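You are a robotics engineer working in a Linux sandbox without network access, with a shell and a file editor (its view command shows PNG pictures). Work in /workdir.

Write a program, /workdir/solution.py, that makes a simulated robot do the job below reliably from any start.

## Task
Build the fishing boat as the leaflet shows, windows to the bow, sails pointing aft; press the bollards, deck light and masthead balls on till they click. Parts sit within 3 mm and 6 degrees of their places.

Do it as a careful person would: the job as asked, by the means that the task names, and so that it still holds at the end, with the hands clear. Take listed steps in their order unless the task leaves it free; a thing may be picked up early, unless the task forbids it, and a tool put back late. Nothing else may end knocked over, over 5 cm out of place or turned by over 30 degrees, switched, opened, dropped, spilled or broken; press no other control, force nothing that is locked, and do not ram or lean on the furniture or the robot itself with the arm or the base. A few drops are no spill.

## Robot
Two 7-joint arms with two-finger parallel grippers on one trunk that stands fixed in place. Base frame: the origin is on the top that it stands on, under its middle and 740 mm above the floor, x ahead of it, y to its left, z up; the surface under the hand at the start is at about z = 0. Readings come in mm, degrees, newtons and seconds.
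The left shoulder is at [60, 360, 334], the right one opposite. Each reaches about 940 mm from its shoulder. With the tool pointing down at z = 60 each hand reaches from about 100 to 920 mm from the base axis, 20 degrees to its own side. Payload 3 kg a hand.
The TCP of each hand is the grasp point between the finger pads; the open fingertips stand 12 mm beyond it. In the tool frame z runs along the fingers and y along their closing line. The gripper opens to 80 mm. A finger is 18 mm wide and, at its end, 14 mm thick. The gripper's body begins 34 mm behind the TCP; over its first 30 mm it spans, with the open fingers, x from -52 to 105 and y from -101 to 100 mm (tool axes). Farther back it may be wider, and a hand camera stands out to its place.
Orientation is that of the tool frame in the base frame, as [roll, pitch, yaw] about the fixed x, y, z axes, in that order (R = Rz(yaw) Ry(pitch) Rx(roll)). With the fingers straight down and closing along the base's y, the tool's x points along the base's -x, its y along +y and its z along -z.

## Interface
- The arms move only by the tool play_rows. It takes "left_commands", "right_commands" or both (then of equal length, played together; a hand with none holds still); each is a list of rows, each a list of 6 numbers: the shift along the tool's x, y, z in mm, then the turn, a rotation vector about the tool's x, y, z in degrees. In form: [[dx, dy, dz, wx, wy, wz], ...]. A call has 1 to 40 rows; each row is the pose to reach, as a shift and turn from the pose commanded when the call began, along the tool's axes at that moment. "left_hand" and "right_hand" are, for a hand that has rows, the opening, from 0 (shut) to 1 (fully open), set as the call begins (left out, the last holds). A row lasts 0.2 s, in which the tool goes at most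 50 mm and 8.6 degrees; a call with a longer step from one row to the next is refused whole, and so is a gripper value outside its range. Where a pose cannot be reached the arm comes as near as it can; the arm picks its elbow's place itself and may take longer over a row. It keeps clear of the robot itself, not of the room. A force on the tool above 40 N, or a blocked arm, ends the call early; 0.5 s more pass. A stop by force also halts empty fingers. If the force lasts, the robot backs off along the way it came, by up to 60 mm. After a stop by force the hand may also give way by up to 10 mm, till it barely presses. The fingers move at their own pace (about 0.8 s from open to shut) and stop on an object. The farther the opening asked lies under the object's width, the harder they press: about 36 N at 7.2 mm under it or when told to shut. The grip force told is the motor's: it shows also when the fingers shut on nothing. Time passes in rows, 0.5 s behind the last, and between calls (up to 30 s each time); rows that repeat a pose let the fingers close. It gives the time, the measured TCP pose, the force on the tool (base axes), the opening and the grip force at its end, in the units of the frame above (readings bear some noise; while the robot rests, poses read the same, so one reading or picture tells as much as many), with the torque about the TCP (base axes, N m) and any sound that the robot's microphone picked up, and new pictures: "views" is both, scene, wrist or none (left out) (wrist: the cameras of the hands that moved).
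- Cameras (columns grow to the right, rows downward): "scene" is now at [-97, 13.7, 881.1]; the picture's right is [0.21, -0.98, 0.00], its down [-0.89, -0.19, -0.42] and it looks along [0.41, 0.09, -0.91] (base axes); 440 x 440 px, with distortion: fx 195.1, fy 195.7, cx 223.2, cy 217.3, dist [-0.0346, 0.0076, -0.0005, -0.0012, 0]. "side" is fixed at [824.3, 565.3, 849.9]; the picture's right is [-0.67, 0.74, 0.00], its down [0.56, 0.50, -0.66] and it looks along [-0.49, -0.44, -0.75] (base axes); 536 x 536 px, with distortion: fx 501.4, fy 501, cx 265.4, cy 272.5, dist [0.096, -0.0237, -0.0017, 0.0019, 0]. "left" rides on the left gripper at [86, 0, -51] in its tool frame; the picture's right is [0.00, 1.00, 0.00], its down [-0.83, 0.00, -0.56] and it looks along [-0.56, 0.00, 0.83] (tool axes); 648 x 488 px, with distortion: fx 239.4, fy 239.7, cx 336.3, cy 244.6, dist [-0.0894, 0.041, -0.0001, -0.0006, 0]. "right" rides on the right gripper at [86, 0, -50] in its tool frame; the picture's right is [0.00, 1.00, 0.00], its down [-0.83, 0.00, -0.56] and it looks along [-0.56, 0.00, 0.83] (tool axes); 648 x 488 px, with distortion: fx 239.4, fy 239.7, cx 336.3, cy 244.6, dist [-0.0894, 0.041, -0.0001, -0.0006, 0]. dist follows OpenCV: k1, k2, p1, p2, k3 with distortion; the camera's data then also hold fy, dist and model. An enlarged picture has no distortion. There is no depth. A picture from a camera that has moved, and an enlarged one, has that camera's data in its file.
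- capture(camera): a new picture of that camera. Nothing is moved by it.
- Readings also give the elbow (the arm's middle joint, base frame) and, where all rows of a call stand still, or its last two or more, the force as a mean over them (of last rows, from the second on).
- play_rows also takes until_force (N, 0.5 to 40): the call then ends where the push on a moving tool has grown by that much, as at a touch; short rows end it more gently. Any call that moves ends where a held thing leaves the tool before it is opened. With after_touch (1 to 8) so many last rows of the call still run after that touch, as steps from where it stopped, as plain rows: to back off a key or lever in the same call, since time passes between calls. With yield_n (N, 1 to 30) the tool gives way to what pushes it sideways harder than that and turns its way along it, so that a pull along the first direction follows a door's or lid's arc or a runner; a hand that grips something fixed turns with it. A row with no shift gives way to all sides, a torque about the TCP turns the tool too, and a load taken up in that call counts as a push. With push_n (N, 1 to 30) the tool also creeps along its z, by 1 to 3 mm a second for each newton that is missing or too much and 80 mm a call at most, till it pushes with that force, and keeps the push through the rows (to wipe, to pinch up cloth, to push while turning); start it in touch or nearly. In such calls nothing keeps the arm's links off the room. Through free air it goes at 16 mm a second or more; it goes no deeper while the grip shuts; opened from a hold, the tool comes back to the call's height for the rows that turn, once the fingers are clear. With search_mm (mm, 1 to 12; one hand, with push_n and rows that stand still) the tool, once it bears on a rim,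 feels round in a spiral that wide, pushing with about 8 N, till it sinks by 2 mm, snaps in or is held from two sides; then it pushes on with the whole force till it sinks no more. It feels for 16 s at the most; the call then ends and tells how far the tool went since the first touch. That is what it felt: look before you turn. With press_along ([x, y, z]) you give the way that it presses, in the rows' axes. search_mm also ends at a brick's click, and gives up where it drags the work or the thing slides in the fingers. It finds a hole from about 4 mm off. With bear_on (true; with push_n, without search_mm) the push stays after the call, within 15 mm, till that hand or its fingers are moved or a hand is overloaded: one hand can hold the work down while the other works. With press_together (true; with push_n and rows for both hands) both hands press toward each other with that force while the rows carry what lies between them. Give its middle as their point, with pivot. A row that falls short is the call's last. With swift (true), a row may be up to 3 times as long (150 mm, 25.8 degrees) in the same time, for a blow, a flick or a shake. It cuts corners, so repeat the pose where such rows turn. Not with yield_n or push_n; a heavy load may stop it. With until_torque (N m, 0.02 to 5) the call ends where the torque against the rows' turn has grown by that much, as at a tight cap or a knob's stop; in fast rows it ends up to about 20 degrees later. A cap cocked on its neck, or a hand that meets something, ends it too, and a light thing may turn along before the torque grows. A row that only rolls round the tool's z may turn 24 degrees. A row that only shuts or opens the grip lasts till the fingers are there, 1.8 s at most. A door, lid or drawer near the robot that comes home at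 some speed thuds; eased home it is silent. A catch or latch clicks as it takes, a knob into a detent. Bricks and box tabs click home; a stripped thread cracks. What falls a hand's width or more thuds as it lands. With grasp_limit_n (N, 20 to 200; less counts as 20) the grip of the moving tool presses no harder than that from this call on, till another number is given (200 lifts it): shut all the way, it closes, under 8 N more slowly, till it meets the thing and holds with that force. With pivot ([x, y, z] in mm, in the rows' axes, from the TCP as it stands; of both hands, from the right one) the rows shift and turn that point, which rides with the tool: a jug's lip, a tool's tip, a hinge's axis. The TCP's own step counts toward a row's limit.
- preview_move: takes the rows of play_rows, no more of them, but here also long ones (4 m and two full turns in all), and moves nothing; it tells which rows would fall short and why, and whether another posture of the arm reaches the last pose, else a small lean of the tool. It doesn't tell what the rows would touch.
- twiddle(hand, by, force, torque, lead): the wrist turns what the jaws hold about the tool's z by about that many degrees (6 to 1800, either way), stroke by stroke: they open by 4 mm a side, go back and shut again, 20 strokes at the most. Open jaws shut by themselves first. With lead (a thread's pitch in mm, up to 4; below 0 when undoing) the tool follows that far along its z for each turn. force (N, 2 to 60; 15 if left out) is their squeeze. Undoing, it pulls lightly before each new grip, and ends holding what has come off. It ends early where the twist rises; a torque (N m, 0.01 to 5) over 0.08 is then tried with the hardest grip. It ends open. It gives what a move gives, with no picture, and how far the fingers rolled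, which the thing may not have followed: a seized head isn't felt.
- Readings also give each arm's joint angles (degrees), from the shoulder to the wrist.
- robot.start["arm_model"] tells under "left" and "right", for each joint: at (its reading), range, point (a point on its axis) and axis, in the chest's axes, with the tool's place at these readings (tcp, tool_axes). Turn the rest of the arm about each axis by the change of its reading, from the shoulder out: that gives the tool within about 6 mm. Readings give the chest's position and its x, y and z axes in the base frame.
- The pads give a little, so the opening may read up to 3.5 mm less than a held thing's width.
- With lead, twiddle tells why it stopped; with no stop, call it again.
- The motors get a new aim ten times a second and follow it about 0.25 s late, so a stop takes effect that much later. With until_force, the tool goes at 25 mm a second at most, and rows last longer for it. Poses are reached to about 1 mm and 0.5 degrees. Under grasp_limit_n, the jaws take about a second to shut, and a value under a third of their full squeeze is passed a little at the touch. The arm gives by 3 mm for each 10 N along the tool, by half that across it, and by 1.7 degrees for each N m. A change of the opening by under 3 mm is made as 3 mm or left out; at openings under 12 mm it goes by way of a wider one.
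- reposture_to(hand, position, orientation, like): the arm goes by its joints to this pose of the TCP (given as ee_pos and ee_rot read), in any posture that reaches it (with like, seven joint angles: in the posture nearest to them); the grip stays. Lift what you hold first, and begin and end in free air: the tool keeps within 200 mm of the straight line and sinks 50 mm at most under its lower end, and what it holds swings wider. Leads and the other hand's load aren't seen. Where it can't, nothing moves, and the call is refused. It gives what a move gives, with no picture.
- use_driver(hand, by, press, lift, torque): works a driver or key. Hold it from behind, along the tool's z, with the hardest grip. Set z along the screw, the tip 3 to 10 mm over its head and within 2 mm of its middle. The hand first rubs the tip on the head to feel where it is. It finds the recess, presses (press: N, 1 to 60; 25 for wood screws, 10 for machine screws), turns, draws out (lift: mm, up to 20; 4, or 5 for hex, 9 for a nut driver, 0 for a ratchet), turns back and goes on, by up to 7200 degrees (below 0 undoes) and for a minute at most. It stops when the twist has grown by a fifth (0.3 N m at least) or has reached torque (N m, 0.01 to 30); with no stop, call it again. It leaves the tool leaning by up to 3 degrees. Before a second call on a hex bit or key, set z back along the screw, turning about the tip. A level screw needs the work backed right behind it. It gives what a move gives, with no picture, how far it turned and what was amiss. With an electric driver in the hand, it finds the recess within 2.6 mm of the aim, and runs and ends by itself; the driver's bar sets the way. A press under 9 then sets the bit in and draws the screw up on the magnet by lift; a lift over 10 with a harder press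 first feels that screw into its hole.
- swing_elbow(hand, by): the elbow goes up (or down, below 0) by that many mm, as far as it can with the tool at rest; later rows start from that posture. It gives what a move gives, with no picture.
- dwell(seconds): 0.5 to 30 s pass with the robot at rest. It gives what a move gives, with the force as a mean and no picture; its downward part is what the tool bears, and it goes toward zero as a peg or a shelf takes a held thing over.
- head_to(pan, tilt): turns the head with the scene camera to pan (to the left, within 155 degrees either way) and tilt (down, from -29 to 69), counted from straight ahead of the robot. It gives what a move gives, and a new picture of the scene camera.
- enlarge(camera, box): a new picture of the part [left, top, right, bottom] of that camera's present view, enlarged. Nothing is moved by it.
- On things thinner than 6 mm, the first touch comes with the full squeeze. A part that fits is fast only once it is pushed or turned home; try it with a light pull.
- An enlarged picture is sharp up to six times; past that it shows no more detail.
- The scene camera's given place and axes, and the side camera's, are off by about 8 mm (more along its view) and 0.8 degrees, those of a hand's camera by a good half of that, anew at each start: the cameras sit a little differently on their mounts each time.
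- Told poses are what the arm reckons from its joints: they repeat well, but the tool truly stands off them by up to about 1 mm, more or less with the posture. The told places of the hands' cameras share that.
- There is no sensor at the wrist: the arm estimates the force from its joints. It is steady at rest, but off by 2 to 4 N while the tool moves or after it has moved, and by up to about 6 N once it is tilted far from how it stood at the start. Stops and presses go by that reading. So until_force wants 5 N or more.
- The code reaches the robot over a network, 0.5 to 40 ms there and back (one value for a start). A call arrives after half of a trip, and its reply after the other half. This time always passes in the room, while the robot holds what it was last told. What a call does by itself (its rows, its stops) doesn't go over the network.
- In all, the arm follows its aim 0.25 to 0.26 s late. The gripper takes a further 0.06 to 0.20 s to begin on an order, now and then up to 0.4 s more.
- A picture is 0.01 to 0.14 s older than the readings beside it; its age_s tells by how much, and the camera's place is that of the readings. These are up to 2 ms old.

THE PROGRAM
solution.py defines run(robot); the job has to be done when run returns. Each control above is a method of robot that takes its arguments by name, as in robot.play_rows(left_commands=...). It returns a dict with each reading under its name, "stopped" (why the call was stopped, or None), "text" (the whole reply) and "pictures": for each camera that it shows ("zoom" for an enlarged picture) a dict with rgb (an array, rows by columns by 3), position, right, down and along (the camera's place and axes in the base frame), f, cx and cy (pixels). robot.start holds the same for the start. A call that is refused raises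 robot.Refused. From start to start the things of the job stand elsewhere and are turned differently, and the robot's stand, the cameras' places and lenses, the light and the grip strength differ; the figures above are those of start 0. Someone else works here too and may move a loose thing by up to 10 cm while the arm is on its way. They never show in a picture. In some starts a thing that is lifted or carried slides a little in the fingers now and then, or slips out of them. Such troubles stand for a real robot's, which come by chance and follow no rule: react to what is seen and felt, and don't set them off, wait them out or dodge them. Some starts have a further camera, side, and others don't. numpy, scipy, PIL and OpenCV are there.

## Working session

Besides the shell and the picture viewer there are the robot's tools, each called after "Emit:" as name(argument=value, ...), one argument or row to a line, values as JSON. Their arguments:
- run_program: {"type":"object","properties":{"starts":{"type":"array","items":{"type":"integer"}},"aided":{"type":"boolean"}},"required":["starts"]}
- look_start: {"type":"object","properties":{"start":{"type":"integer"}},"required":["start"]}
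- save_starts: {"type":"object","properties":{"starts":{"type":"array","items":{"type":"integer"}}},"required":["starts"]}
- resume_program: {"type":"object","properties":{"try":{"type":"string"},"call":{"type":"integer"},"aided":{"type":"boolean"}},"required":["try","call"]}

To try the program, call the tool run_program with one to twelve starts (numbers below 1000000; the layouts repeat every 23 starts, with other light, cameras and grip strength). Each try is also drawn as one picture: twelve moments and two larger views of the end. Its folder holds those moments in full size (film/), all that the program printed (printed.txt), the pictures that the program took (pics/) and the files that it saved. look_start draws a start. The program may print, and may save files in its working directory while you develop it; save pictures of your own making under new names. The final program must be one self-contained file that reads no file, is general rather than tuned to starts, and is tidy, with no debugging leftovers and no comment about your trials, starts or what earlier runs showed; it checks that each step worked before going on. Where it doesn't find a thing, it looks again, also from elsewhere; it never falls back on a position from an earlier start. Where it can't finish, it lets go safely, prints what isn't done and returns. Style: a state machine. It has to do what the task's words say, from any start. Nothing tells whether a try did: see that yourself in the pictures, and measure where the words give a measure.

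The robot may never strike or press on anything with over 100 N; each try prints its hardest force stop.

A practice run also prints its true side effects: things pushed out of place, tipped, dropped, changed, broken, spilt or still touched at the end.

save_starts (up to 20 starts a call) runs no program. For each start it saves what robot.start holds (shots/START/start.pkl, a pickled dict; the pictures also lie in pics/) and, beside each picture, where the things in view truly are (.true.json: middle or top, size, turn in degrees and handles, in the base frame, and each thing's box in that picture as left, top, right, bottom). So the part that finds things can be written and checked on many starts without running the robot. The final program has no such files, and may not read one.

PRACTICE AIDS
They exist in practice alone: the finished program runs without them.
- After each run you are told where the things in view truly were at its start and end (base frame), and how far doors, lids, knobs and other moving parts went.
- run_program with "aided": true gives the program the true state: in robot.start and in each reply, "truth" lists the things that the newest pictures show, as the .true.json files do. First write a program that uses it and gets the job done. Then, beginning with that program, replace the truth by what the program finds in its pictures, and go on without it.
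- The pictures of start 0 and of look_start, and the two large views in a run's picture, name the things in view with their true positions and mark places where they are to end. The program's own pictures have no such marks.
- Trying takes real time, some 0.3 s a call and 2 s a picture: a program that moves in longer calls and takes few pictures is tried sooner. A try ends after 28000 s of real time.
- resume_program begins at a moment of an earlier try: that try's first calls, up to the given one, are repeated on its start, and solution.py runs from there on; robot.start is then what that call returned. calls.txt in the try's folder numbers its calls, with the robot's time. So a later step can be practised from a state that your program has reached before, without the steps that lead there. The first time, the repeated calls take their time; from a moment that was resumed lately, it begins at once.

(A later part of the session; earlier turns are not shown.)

```bash
cd /workdir && cp src/g_plan.py bak/g_plan_with_shove.py && python3 - <<'E'
import sys; sys.path.insert(0,'dev'); from ed import *
between('g_plan.py','    def ways_out(self, part):','    def cost_aside','')
sub('g_plan.py','''SHOVE = 70.0            # a part that can't be gripped where it lies is pushed at most this far at a time
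''','')
between('g_plan.py','    def reach(self, arm, poses','        usable = np.flatnonzero','''    def reach(self, arm, poses, costs, heights, skip=(), idle=None, near=None, limit=np.inf, lean=0.0):
        """The cheapest of the tool poses to which the arm can come straight down from those heights."""
        heights, lean = (np.broadcast_to(value, len(poses)) for value in (heights, lean))
''')
sub('g_plan.py','''            for stops in way[1:]:
''','''            for share in shares(heights, 30)[1:]:
''')
sub('g_plan.py','''arm.follow(at, stops[index[some]])''','''arm.follow(at, raised(poses, share * heights, lean)[index[some]])''')
between('g_plan.py','    def roominess(self, part, points):','        rests = part.kind.rests if','''    def free_spots(self, part, bare):
        """The targets on the table, out of the bare points, that leave the most room to take the part again."""
        world = self.world
        bare = bare[world.on_table(bare, 90) & (bare[:, 0] > 120)]
        away = np.linalg.norm(bare[:, :2] - part.pose[:2, 3], axis=1)
        low = world.clearance(bare + 10 * UP, part.shape.radius + 50, [part]) - part.shape.radius
        worth = low + 0.5 * world.clearance(bare + 100 * UP, 150, [part]) - away / 30
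        for arm in world.arms:
            worth -= np.maximum(np.abs(np.linalg.norm((bare - arm.shoulder)[:, :2], axis=1) - 500) - 200, 0) / 8
        worth[(low < 12) | (away < 30)] = -np.inf
''')
s=open('dev/s1.py').read(); s=s.replace("sh,m=best_shove(b,p); out.append(m)","sh=None"); open('dev/s1.py','w').write(s)
E
cat > dev/s4.py <<'E'
import os; exec(open('/workdir/dev/s3.py').read().rsplit("\nif __name__",1)[0])
n,b,s=case(int(A[0]),"winch drum,orange fish load,deckhouse,smokestack,wheelhouse,cabin roof,cabin roof,deck light,fore mast,aft mast,mast collar".split(','))
_print(solve(b,s)[2])
for l in LOG.getvalue().split('\n'): _print(l[16:].split(' w')[0][:60] if 'ASIDE w' not in l else l[16:80], l.split('slant')[-1][:7] if 'slant' in l else '',l[-6:])
E
OMP_NUM_THREADS=1 timeout 500 python3 dev/s4.py 119
```

```text
aside 33 189s
NONE 3.3s  E 3.3s
ASIDE wheelhouse right cost 27.8 (pick 11.3 place 16.4) w46/61 g  5/60 q  17.0s
NONE 13.4s   13.4s
ASIDE wheelhouse left cost 29.2 (pick 7.8 place 20.7) w40/59 gri  13/65   16.8s
NONE 18.5s   18.5s
ASIDE wheelhouse right cost 32.1 (pick 7.7 place 24.3) w46/66 gr  15/7 q  12.6s
NONE 11.2s   11.2s
ASIDE wheelhouse right cost 32.6 (pick 11.3 place 21.3) w46/61 g  5/60 q  12.6s
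right cost 26.7 (pick 22.9 place 3.8)  75/15   11.2s
  
```

```bash
cd /workdir && kill -- -$(cat /tmp/bash_jobs.1000/fe8b2945f33d/pid); cat /tmp/a.txt /tmp/b.txt | grep -c ^ok;  cat /tmp/a.txt /tmp/b.txt | grep -E "FAIL|shove|Err" | cut -c1-200; ls -la --time-style=full-iso runs/037_start160 | cut -c24-; tail -4 runs/037_start160/log.txt | cut -c1-200; python3 - <<'E'
import re,collections,glob
# longest processor time between two calls, per run
for f in sorted(glob.glob('/workdir/runs/03[678]_start*/log.txt')):
    T=collections.Counter()
    for l in open(f):
        m=re.match(r'\[(\d+)\]\s+(transfer|identify|find):.* (\d+\.\d)s$',l.strip())
        if m: T[int(m[1])]+=float(m[3])
    print(f.split('/')[-2][1:].replace('start',''),'%d:%.0f'%T.most_common(1)[0],end=' | ')
E
```

```text
82

ent    4096 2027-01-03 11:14:10.247390574 +0000 .
ent    4096 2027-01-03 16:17:06.842574284 +0000 ..
ent   36864 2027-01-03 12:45:17.404271476 +0000 .link
ent 2436872 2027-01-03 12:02:14.838119142 +0000 calls.pkl
ent 1689429 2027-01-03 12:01:38.171262677 +0000 events.pkl
ent  191255 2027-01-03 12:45:17.395145051 +0000 log.txt
ent   20480 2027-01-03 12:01:38.155252215 +0000 pics
ent       0 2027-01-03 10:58:02.573529379 +0000 printed.txt
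ent  341468 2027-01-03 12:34:26.499174282 +0000 snaps.jsonl
ent  170810 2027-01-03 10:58:02.221551710 +0000 solution.py
[678] == recover orange sail t=1068 m348
Not done: orange sail, fore masthead ball (no way to bring the orange sail to its place).
[678] == finish orange sail t=1068 m348
[678]   find: right 1 legs p1.0 to [  0. -45.   0. 105.   0. 120. -45.] tcp [ 274. -360.  672.] 0.1s
36_115 60:22 | 36_116 63:16 | 36_117 55:16 | 36_120 79:30 | 36_125 54:15 | 36_128 58:22 | 36_129 56:25 | 36_133 64:37 | 36_21 55:22 | 36_3 47:24 | 36_73 52:37 | 36_96 53:37 | 37_144 63:32 | 37_145 177:148 | 37_146 84:32 | 37_147 55:29 | 37_149 55:22 | 37_150 51:24 | 37_153 55:77 | 37_154 53:14 | 37_155 57:27 | 37_157 53:21 | 37_158 52:30 | 37_160 678:2447 | 38_161 102:32 | 38_162 52:25 | 38_163 56:30 | 38_164 51:35 | 38_165 926:58 | 38_166 399:56 | 38_171 56:20 | 38_174 222:39 | 38_175 58:40 | 38_176 57:92 | 38_179 61:57 | 38_182 57:34 | 
```

```bash
cd /workdir && python3 - <<'E'
import sys; sys.path.insert(0,'dev'); from ed import *
sub('g_plan.py','''        self.world = world

    def rests''','''        self.world = world
        self.effort = 0     # how many picks have been tried for the question in hand

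    def rests''')
sub('g_plan.py','''            if spare < group["cost"].min() + 2:
                continue
''','''            if spare < group["cost"].min() + 2 or self.effort > MOST_EFFORT:
                continue
            self.effort += 1
''')
sub('g_plan.py','''DETOUR = 15.0 ''','''MOST_EFFORT = 4000      # how many picks are tried before it is taken that there is no way
DETOUR = 15.0 ''')
sub('j_builder.py','''        while state is not State.DONE:
''','''        while state is not State.DONE:
            self.planner.effort = 0
''')
sub('j_builder.py','''            self.world.forget_refusals()
            self.attempts[step] += ATTEMPTS // 5
''','''            self.world.forget_refusals()
            self.unconfirmed = [self.world.parts[step]]
            self.attempts[step] += ATTEMPTS // 5
''')
sub('j_builder.py','''# what the head has found there, and a hand's camera is still to look at''','''# the things that a hand's camera is still to look at''')
E
cat > dev/opt.py <<'E'
OPT['stop']=None
ATTEMPTS=30
OPT['drops']=[['winch drum','orange fish load','deckhouse','smokestack','wheelhouse','cabin roof','cabin roof','mast collar'],['fore mast','aft mast'],['orange sail','white sail']]
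OPT['lift']=0.4
OPT['seed']=7
E
python3 dev/lint.py && python3 build.py dev/tail.py dev/opt.py && cp -r src bak/src_21 && rm -rf runs/037*/pics && export OMP_NUM_THREADS=1 && (timeout 500 python3 dev/p2.py 36_120 36_73 > /tmp/a.txt 2>&1 & timeout 500 python3 dev/p2.py 36_133 38_176 > /tmp/b.txt 2>&1; wait; cat /tmp/a.txt /tmp/b.txt | cut -c1-150)
```

```text
unused top []
shadows calibrate {'shares'}
shadows measure_fitted {'shares'}
36_120 cramped [] 87s
36_120 teal fish load ASIDE teal fish load left cost 3.5 (pick 2.4 place 1.1) w32/44 grip [ 0.   0.2 24.8][0, 0, 0, 0, 0, 0] tilt 0 slant 0/0 33.5s 1 
36_120 deck light     ASIDE deck light left cost 16.8 (pick 4.5 place 11.6) w16/28 grip [-6.3 -0.  10.8][0, 0, 0, 0, 0, -1] tilt 90 slant 0/0 17.2s 1 
36_120 fore masthead  NONE 11.9s 
36_120 aft masthead b NONE 10.0s 
36_120 fore masthead  NONE 9.1s 
36_120 aft masthead b NONE 8.0s 
36_120 aft masthead b NONE 7.9s 
36_120 total 227s
36_73 cramped [] 55s
36_73 teal fish load right cost 20.5 (pick 13.4 place 7.1) w44/56 grip [-9.   0.  22.9] tilt 15 slant 15/15 6.7s 1 2 1 0.2s
36_73 wheelhouse     ASIDE wheelhouse right cost 11.1 (pick 9.7 place 1.4) w46/65 grip [-0.9  0.  26.5][0, 2, 0, 5, 0, 6] tilt 8 slant 9/8 15.1s 1 3 3
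36_73 deck light     ASIDE deck light right cost 41.5 (pick 27.3 place 14.2) w16/76 grip [-7.5 -0.  -2.6][2, -23, 3, -7, 0, 6] tilt 140 slant 50/50 2.
36_73 red side lamp  ASIDE red side lamp right cost 10.7 (pick 9.2 place 0.7) w13/26 grip [ 0.8 -0.  15.1][0, 0, 0, 1, 0, 6] tilt 12 slant 12/12 9.7s 
36_73 aft mast       NONE 0.2s 
36_73 mast collar    NONE 8.4s 
36_73 aft mast       NONE 0.1s 
36_73 mast collar    NONE 6.9s 
36_73 white sail     NONE 8.8s 
36_73 mast collar    NONE 7.2s 
36_73 orange sail    NONE 8.3s 
36_73 white sail     NONE 0.1s 
36_73 orange sail    NONE 8.1s 
36_73 white sail     NONE 0.1s 
36_73 fore masthead  NONE 7.6s 
36_73 white sail     NONE 0.1s 
36_73 fore masthead  NONE 8.6s 
36_73 aft masthead b NONE 6.9s 
36_73 fore masthead  NONE 7.8s 
36_73 aft masthead b NONE 6.9s 
36_73 aft masthead b NONE 7.0s 
36_73 total 190s
36_133 cramped [] 106s
36_133 teal fish load ASIDE teal fish load left cost 13.1 (pick 12.5 place 0.6) w32/44 grip [ -0.  -23.9  23.1][0, 0, 0, 0, 0, 0] tilt 17 slant 17/17 
36_133 white sail     NONE 21.7s 
36_133 fore masthead  NONE 13.1s 
36_133 white sail     NONE 10.5s 
36_133 fore masthead  NONE 10.4s 
36_133 aft masthead b NONE 7.9s 
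36_133 fore masthead  NONE 7.1s 
36_133 aft masthead b NONE 6.3s 
36_133 aft masthead b NONE 6.2s 
36_133 total 252s
38_176 cramped ['fore masthead ball'] 62s
38_176 winch drum     ASIDE fore masthead ball right cost 18.4 (pick 15.0 place 3.4) w15/33 grip [-3.6 -0.  16.9][0, -3, 0, -1, 0, 0] tilt 52 slant 52
38_176 deckhouse      ASIDE deckhouse left cost 11.5 (pick 9.9 place 0.2) w54/74 grip [46.8  0.  24. ][0, 1, 0, 6, 0, 14] tilt 12 slant 13/12 7.9s 1 1
38_176 deck light     ASIDE deck light left cost 20.3 (pick 7.3 place 12.2) w16/28 grip [-8.5 -0.   8.9][0, 0, 0, 1, 0, 1] tilt 122 slant 32/32 14.4s 
38_176 total 106s

ok   214 38_179 winch drum [ 664. -166.] lean 0 fit 4 1s
ok   215 38_182 aft mast [506. 460.] lean 90 fit 6 1s
ok   216 36_115 mast collar [370. 103.] lean 90 aside 15 13s
ok   217 36_116 fore mast [360. 293.] lean 90 aside 17 15s
ok   218 36_117 cabin roof [149.  -9.] lean 0 fit 10 1s
ok   219 36_120 orange fish load [ 121. -190.] lean 90 aside 15 30s
```

```bash
cd /workdir && pkill -f s3.py; ls; ls src dev | head -100; python3 dev/lint.py; wc -l src/*.py; grep -n "shares" src/*.py
```

```text
bak
build.py
dev
mont.py
pics
runs
shots
solution.py
src
start0
v
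dev:
_all.py
bound.pkl
c1.py
c2.py
c3.py
c4.py
c5.py
cal0.py
cal0_right.npy
cases.pkl
cases2.pkl
cl.py
col.pkl
crates.pkl
d1.py
data.py
data_20_0.pkl
data_20_2.pkl
data_20_9.pkl
dl.pkl
dl.py
dlv.pkl
dry.py
dry2.py
ed.py
ev.py
f1.py
f2.py
fsheet.py
fz.py
g_fing.py
g_hull.py
g_out.py
g_parts.py
g_parts2.py
geo.py
grips.py
k1.py
k10.py
k2.py
k3.py
k4.py
k5.py
k6.py
k7.py
k8.py
k9.py
lib.py
lint.py
m1.py
m2.py
m3.py
m4.py
m5.py
m6.py
m7.py
m8.py
mg.py
mkev.py
mkopt.py
n1.py
n10.py
n11.py
n12.py
n13.py
n14.py
n15.py
n16.py
n17.py
n18.py
n19.py
n2.py
n20.py
n21.py
n22.py
n23.py
n3.py
n4.py
n5.py
n6.py
n7.py
n8.py
n9.py
near.py
off.py
opt.py
p1.py
p2.py
p3.py
p4.py
p5.py
p6.py
p7.py
pic.py
pole.py
pr.py
pr2.py
pr3.py
pr4.py
unused top []
shadows calibrate {'shares'}
shadows measure_fitted {'shares'}
   104 src/a_geometry.py
   151 src/b_shapes.py
   256 src/c_vision.py
   219 src/d_kit.py
   173 src/e_arm.py
   261 src/f_world.py
   464 src/g_plan.py
   235 src/h_hand.py
    21 src/head.py
   600 src/i_scout.py
   586 src/j_builder.py
  3070 total
src/a_geometry.py:102:def shares(lengths, step):
src/g_plan.py:198:        for share in shares(heights, 13) ** 1.4:
src/g_plan.py:224:            for share in shares(heights, 30)[1:]:
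src/i_scout.py:549:            shares = [refine([view], shape, pose, (0.4, 0.4, 0.2, 0, 0, 0), (4, 2))[1] for view in views]
src/i_scout.py:551:            sightings.append(Sighting(kind, pose, coverage(views, kind, pose), np.average(shares, weights=shown)))
src/i_scout.py:595:    shares = [fit([pair], lambda _, pose=pose: [pose], [1.0], (2,))[1] for pair, pose in checks]
src/i_scout.py:596:    if min(min(shares[:len(hull_pairs)]), np.median(shares[len(hull_pairs):])) < 0.4:
```

```bash
cd /workdir && cat dev/p2.py; cat dev/opt.py; cat dev/tail.py
```

```text
import sys; A=sys.argv[1:]; sys.argv=['x']; exec(open('/workdir/dev/replay.py').read().split("if __name__")[0])
import io
LOG=io.StringIO()
class R: n=0; t=0; f=None
REC=R
def load(n):
    d=json.loads(open(rundir(n)+'/snaps.jsonl').readline())
    b=Builder(Fake(n)); restore(b.world,d); W=b.world
    if int(n.split('_')[0])<13: W.table[:,1]=W.table[:,1]
    for h in b.hands.values(): W.postures[h.arm]=np.array(d['hands'][h.name]['q']); W.openings[h.arm]=80
    b.scout.bare[:]=True
    return b
def routes(b,T):
    W=b.world; part=T.part
    h=b.hands[T.pick.arm]; o=W.other(h.arm)
    r0=find_route(W,o,T.idle,b.hands[o].spheres()); W.postures[o]=T.idle
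    W.openings[h.arm]=T.hold['opening']
    r1=find_route(W,h.arm,T.pick.posture,h.spheres())
    W.postures[h.arm]=T.pick.posture; h.load=part; h.grip=T.hold['grip']; part.parent=None; h.stand(shifted(T.pick.pose,APPROACH*UP)); W.openings[h.arm]=T.hold['width']
    r2=find_route(W,h.arm,T.place.posture,h.spheres(),[part]); h.load=None
    W.postures[h.arm]=T.place.posture
    return ' '.join('NOROUTE' if x is None else str(len(x)) for x in (r0,r1,r2))
def offline(n,only=None):
    b=load(n); W=b.world; tries=0; t00=time.time()
    if only: b.cramped={}
    else:
        for _ in range(2):
            st=b.survey(); _print(n,'cramped',[s.name for s in STEPS if W.parts[s] in b.cramped],'%.0fs'%(time.time()-t00),flush=True)
            if st is State.PLAN: break
            rs=[b.planner.rim_grip(a,b.planner.idles(a)[0]) for a in W.arms]; _print(n,'SLIDE',pp(W.hull.pose),pp(b.berth),[r and round(r.cost,1) for r in rs]); W.hull.put(b.berth)
    while b.todo:
        t0=time.time(); T=None
        if not only or only in b.step.name:
            T=b.next_transfer()
            dt=time.time()-t0; t0=time.time()
            msg=routes(b,T)+' %.1fs'%(time.time()-t0) if T else ''
            if VERB or not T or T.targets.aside or 'NOR' in msg or T.cost>19 or dt>25: _print(n,b.step.name[:14].ljust(14),tr(T) if VERB else tr(T).split(' q ')[0],'%.1fs'%dt,msg,flush=True)
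        if T and T.targets.aside and tries<6: T.part.put(T.targets.poses[T.place.index]); b.cramped.pop(T.part,None); tries+=1; continue
        s=b.step
        if T is None and (not only or only in s.name) and s not in b.put_off: b.put_off.add(s); continue
        tries=0; W.parts[s].put(W.hull.pose@frame(s.seat),W.hull); b.todo.remove(s); b.put_off=set()
    _print(n,'total %.0fs'%(time.time()-t00),flush=True)
VERB=0
if __name__=='__main__':
    only=None
    for a in A:
        if a=='v': VERB=1
        elif a[0].isalpha(): only=a
        else: offline(a,only)
OPT['stop']=None
ATTEMPTS=30
OPT['drops']=[['winch drum','orange fish load','deckhouse','smokestack','wheelhouse','cabin roof','cabin roof','mast collar'],['fore mast','aft mast'],['orange sail','white sail']]
OPT['lift']=0.4
OPT['seed']=7

# ======== development harness
import pickle, time, traceback, json, sys
np.set_printoptions(precision=1,suppress=True,linewidth=220)
OPT=dict(stop=None)
_print=print
LOG=None
def print(*a,**k):
    if LOG is None: _print(*a,**k)
    else: _print(*a,file=LOG); LOG.flush()
NOTES=[]
class Rec:
    def __init__(s,robot):
        s._r=robot; s.Refused=robot.Refused; s.start=robot.start; s.n=0; s.t=robot.start['time']; s.truth=robot.start.get('truth')
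        s.f=open('calls.pkl','wb') if not hasattr(type(robot),'offline') else None
        s._dump('start',{},robot.start)
    def _dump(s,name,k,r):
        if s.f is None: return
        if isinstance(r,dict):
            r=dict(r); r['pictures']={c:{a:b for a,b in p.items() if a!='rgb'} for c,p in r.get('pictures',{}).items()}
        pickle.dump((s.n,name,k,r),s.f); s.f.flush()
    def __getattr__(s,name):
        fn=getattr(s._r,name)
        def call(**k):
            s.n+=1
            try: r=fn(**k)
            except s.Refused as e:
                s._dump(name,k,str(e)); print(f'   [{s.n}] REFUSED',name,e); raise
            s._dump(name,k,r); s.t=r.get('time',s.t)
            if r.get('truth'): s.truth=r['truth']
            if name=='play_rows':
                h='left' if 'left_commands' in k else 'right'
                o={a:b for a,b in k.items() if not a.endswith('commands')}; rows=k[h+'_commands']
                extra=[l for l in r['text'].split('\n') if not l.startswith(('left_','right_','time','chest','head pan','left joints','right joints','stops so far'))]
                print(f'   [{s.n}] {h[0]} rows{len(rows)}',np.array(rows[-1]),' '.join(f'{a}={np.round(b,2)}' for a,b in o.items()),'->',r[h+'_ee_pos'],'F',r[h+'_ft_force'],'w',r[h+'_grip_width'],r[h+'_grip_force'],' '.join(extra)[:330])
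            elif r.get('stopped'): print(f'   [{s.n}] STOPPED',name,r['stopped'])
            return r
        return call
REC=None
def say(*a): print(f'[{REC.n}]',*a)
def pp(P): return 'None' if P is None else '(%.2f %.2f %.2f | yaw %.1f lean %.1f)'%(*P[:3,3],yaw_of(P),lean_of(P))
def kname(k):
    return next((s.name for s in STEPS if s.kind is k),None) or {id(HULL):'hull',id(RACK):'rack',id(LEAFLET):'leaflet'}.get(id(k),'?')
def spy(owner,name,show):
    fn=owner[name] if isinstance(owner,dict) else getattr(owner,name)
    def w(*a,**k):
        t0=time.process_time(); r=fn(*a,**k); m=show(r,*a,**k)
        if m: say(f'  {name}:',m,'%.1fs'%(time.process_time()-t0))
        return r
    if isinstance(owner,dict): owner[name]=w
    else: setattr(owner,name,w)
G=globals()
def sg(r): return f'{kname(r.kind)} {pp(r.pose)} cover {r.cover:.2f} share {r.share:.2f}'
spy(G,'examine',lambda r,*a,**k:sg(r) if r.cover>0 else None)
spy(G,'ringed',lambda r,*a:f'{r:.2f}')
spy(G,'settle',lambda r,*a,**k:sg(r) if r.kind in(HULL,RACK,LEAFLET) else None)
spy(G,'calibrate',lambda r,h,*a:f'{h.name} {pp(r)} corr {np.round(h.correction[:3,3],2).tolist()} {np.round(spin_of(h.correction),2).tolist()} mount {np.round(h.mount[:3,3],2).tolist()}')
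spy(Router,'find',lambda r,s:f'{s.arm.name} '+('NONE' if r is None else f'{len(r)} legs p{s.patience:.1f} to {np.round(s.ends[1])} tcp {np.round(s.tools[1][:3,3])}'))
def find_route(*a): return Router(*a).find()
spy(Scout,'track',lambda r,s,v,t:None if r is None else f'{kname(t.kind)} {r} {pp(t.pose)}')
spy(Scout,'identify',lambda r,s,h,p,rad:f'{p} r{rad:.0f} '+('' if r else 'STRANGER'))
spy(Scout,'next_target',lambda r,s,*a:f'{r} missing {[k.name for k,p in s.world.parts.items() if p.pose is None]}')
def tr(r):
    if r is None: return 'NONE'
    g=r.hold['grip']; return f'{"ASIDE "+kname(r.part.kind)+" " if r.targets.aside else ""}{r.pick.arm.name} cost {r.cost:.1f} (pick {r.pick.cost:.1f} place {r.place.cost:.1f}) w{r.hold["width"]:.0f}/{r.hold["opening"]:.0f} grip {g[:3,3]}{(six_of(inverse(g)@r.hold["stance"]).round().astype(int).tolist()) if r.targets.aside else ""} tilt {slant(g):.0f} slant {slant(r.pick.pose):.0f}/{slant(r.place.pose):.0f} q {np.round(r.pick.posture)} -> {np.round(r.place.posture)} z {r.place.pose[2,3]:.0f} idle {r.idle[0]:.0f}'
spy(Planner,'transfer',lambda r,*a,**k:tr(r))
_tri=Scout.triangulate
def _t(views,part,pose):
    r=_tri(views,part,pose); say('  triangulate:',len(views),pp(r),'' if r is None else np.round((inverse(views[-1].tool)@r)[:3,3],2).tolist()); return r
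Scout.triangulate=staticmethod(_t)
spy(Hand,'creep',lambda r,h,q:f'{r} q {np.round(h.world.postures[h.arm])} for {np.round(q)}')
spy(Scout,'find_again',lambda r,s,h,p:pp(p.pose))
_mg=Scout.measure_grip
FITS=[]; _fit=fit
def fit(*a,**k):
    r=_fit(*a,**k); FITS.append(r[1]); del FITS[:-2]; return r
def _m(s,h,**k):
    g=h.grip; t0=time.process_time(); r=_mg(s,h,**k); P=h.load.pose; Q=h.pose@inverse(g); pads=(h.pose@PAD_MIDDLE)[:3,3]; y=h.pose[:3,1]; x=unit(np.cross(y,UP)); A=np.c_[x,y,np.cross(x,y)]
    d=P@inverse(Q); G['MG']=six=np.r_[(carry(d,pads)-pads)@A,spin_of(d)@A]
    say('  measure_grip:',np.round(six,1).tolist(),'share',' '.join('%.2f'%f for f in FITS[-2:]),'part',pp(P),'%.1fs'%(time.process_time()-t0)); return r
Scout.measure_grip=_m
spy(Scout,'measure_seat',lambda r,s,*a:f'{pp(r)} hull {pp(s.world.hull.pose)}')
spy(Scout,'measure_fitted',lambda r,s,h,st,*a:f'{len(h)} cover {r.cover:.2f} share {r.share:.2f} off {np.round(s.world.parts[st].local[:3,3]-st.seat,2).tolist()} {np.round(spin_of(s.world.parts[st].local),1).tolist()}')
def snapshot(b):
    W=b.world; names={id(p):s.name for s,p in W.parts.items()}; names.update({id(W.hull):'hull',id(W.rack):'rack',id(W.leaflet):'leaflet'})
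    L=lambda P:None if P is None else np.asarray(P).tolist()
    return dict(things={names[id(t)]:(L(t.local),names.get(id(t.parent))) for t in [W.hull,W.rack,W.leaflet,*W.parts.values()]},table=L(W.table),clutter=[L(c.shape.solids[0]) for c in W.clutter],
        hands={h.name:dict(correction=L(h.correction),mount=L(h.mount),green=L(h.green),q=L(W.postures[h.arm]),grip=L(h.grip),load=names.get(id(h.load))) for h in b.hands.values()},strangers=[(L(p),float(r)) for p,r in b.scout.strangers],head=L(b.scout.head_correction),bare=np.packbits(b.scout.bare).tobytes().hex(),
        done=[s.name for s in STEPS if s not in getattr(b,'todo',STEPS)],call=REC.n)
def restore(W,d):
    by={s.name:p for s,p in W.parts.items()}; by.update(hull=W.hull,rack=W.rack,leaflet=W.leaflet)
    for n,(P,par) in d['things'].items(): by[n].local=None if P is None else np.array(P); by[n].parent=by.get(par)
    W.table=np.array(d['table']); W.clutter=[fixture([np.array(c)]) for c in d['clutter']]; W.unknown=0.0
    return by
EV=None
def state_of(b):
    W=b.world; d=snapshot(b); d.pop('bare'); d['open']={a.name:W.openings[a] for a in W.arms}; d['hand']=b.hand and b.hand.name; d['step']=b.step.name if b.todo else None
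    d['tumbled']=[kname(k) for k in b.scout.tumbled]
    if b.transfer: d['planned']=b.transfer.hold['grip'].copy(); d['part']=next(s.name for s,p in W.parts.items() if p is b.transfer.part)
    return d
_look=Hand.look
def look(h,*a,**k):
    v=_look(h,*a,**k); v.call=REC.n
    if EV: pickle.dump(dict(what='look',by=h.name,state=G.get('STATE'),green=v.green,caller=[f.name for f in traceback.extract_stack(limit=6)],**state_of(B)),EV); EV.flush()
    return v
Hand.look=look
def watch_states():
    for st in State:
        if st is State.DONE: continue
        def make(name,fn):
            def w(b):
                step=b.step.name if getattr(b,'todo',None) else ''
                say('==',name,step,'t=%.0f'%REC.t,'m%.0f'%(__import__('resource').getrusage(0).ru_maxrss/1e3)); G['STATE']=name
                if name=='plan' and REC.f:
                    open('snaps.jsonl','a').write(json.dumps(snapshot(b))+'\n')
                    if not getattr(b,'shown',0):
                        b.shown=1
                        for s,p in b.world.parts.items(): print('     ',s.name,pp(p.pose))
                        print('      table',b.world.table.ravel(),'clutter',[(c.shape.low,c.shape.high) for c in b.world.clutter])
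                if OPT['stop'] and OPT['stop'](name,step): return State.DONE
                try: return fn(b)
                except Trouble as e: say('BLOCKED',e); NOTES.append(f'[{REC.n}] {name}: {e}'[:110]); raise
                except Exception: say('EXC',traceback.format_exc()); NOTES.append(f'[{REC.n}] {name}: EXC '+traceback.format_exc()[-150:]); raise
            return w
        setattr(Builder,st.name.lower(),make(st.name.lower(),getattr(Builder,st.name.lower())))
watch_states()
DROPS={}
def load_name(h): return next((s.name for s,p in h.world.parts.items() if p is h.load),None)
def force_drop(h):
    DROPS.pop(load_name(h)); say('FORCED DROP',load_name(h),pp(h.load.pose))
    REC.play_rows(**{h.name+'_commands':STANDSTILL*3,h.name+'_hand':min(1,(h.opening+7)/80)})
    h.play(STANDSTILL,0)
_wd=Hand.withdraw
def wd(h,**o):
    d=DROPS.get(load_name(h))
    if d and d[0]=='lift' and G.get('STATE')=='take':
        h.glide(raised(h.pose,min(d[1],h.way_out-h.pose[2,3]),h.lean),12,**o); force_drop(h)
    return _wd(h,**o)
Hand.withdraw=wd
_rp=Hand.reposture
def rp(h,q):
    r=_rp(h,q); d=DROPS.get(load_name(h))
    if r and d and d[0]=='carry' and G.get('STATE')=='carry':
        d[1]-=1
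        if d[1]<=0: force_drop(h)
    return r
Hand.reposture=rp
def run(robot):
    global REC,LOG,EV
    REC=Rec(robot); t0=time.time()
    if REC.f: LOG=open('log.txt','w'); EV=open('events.pkl','wb')
    if OPT.get('resume'):
        REC.start=dict(robot.start); REC.start.update({k:v for k,v in robot.dwell(seconds=0.5).items() if k!='pictures'})
        REC.start['pictures']={c:robot.capture(camera=c)['pictures'][c] for c in('scene','left','right')}; REC._dump('start',{},REC.start)
    b=G['B']=Builder(REC)
    if OPT.get('drops'):
        rng=np.random.default_rng(int(abs(robot.start['pictures']['scene']['rgb'].sum()))%100000+OPT.get('seed',0))
        for group in OPT['drops']:
            DROPS[str(rng.choice(group))]=['lift',rng.uniform(35,75)] if rng.random()<OPT.get('lift',0.5) else ['carry',int(rng.integers(1,3))]
        say('DROPS',DROPS)
    try:
        if OPT.get('resume'):
            d=OPT['resume']; by=restore(b.world,d); REC.n=d['call']
            for h in b.hands.values():
                e=d['hands'][h.name]; h.correction,h.mount,h.green=(np.array(e[k]) for k in('correction','mount','green'))
                if e['load']: h.load,h.grip=by[e['load']],np.array(e['grip'])
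            b.scout.strangers=[(np.array(p),r) for p,r in d['strangers']]; b.scout.head_correction=np.array(d['head']); b.uncalibrated=[]; b.scout.bare=np.unpackbits(np.frombuffer(bytes.fromhex(d['bare']),np.uint8))[:len(b.scout.bare)]>0; b.overview=b.scout.head_view(robot.start['pictures']['scene']) if 'scene' in robot.start['pictures'] else None
            b.todo=[s for s in STEPS if s.name not in d['done']]
            b.run(State.SURVEY)
        else: b.run()
    except Exception:
        if hasattr(type(robot),'offline'): raise
        print(traceback.format_exc()); NOTES.append('CRASH '+traceback.format_exc()[-300:])
    say('END sim %.0f real %.0f cpu %.0f'%(REC.t,time.time()-t0,time.process_time()))
    _print('left',len(b.todo),'real %.0f'%(time.time()-t0),'|',len(NOTES),'; '.join(NOTES[-4:]))
```

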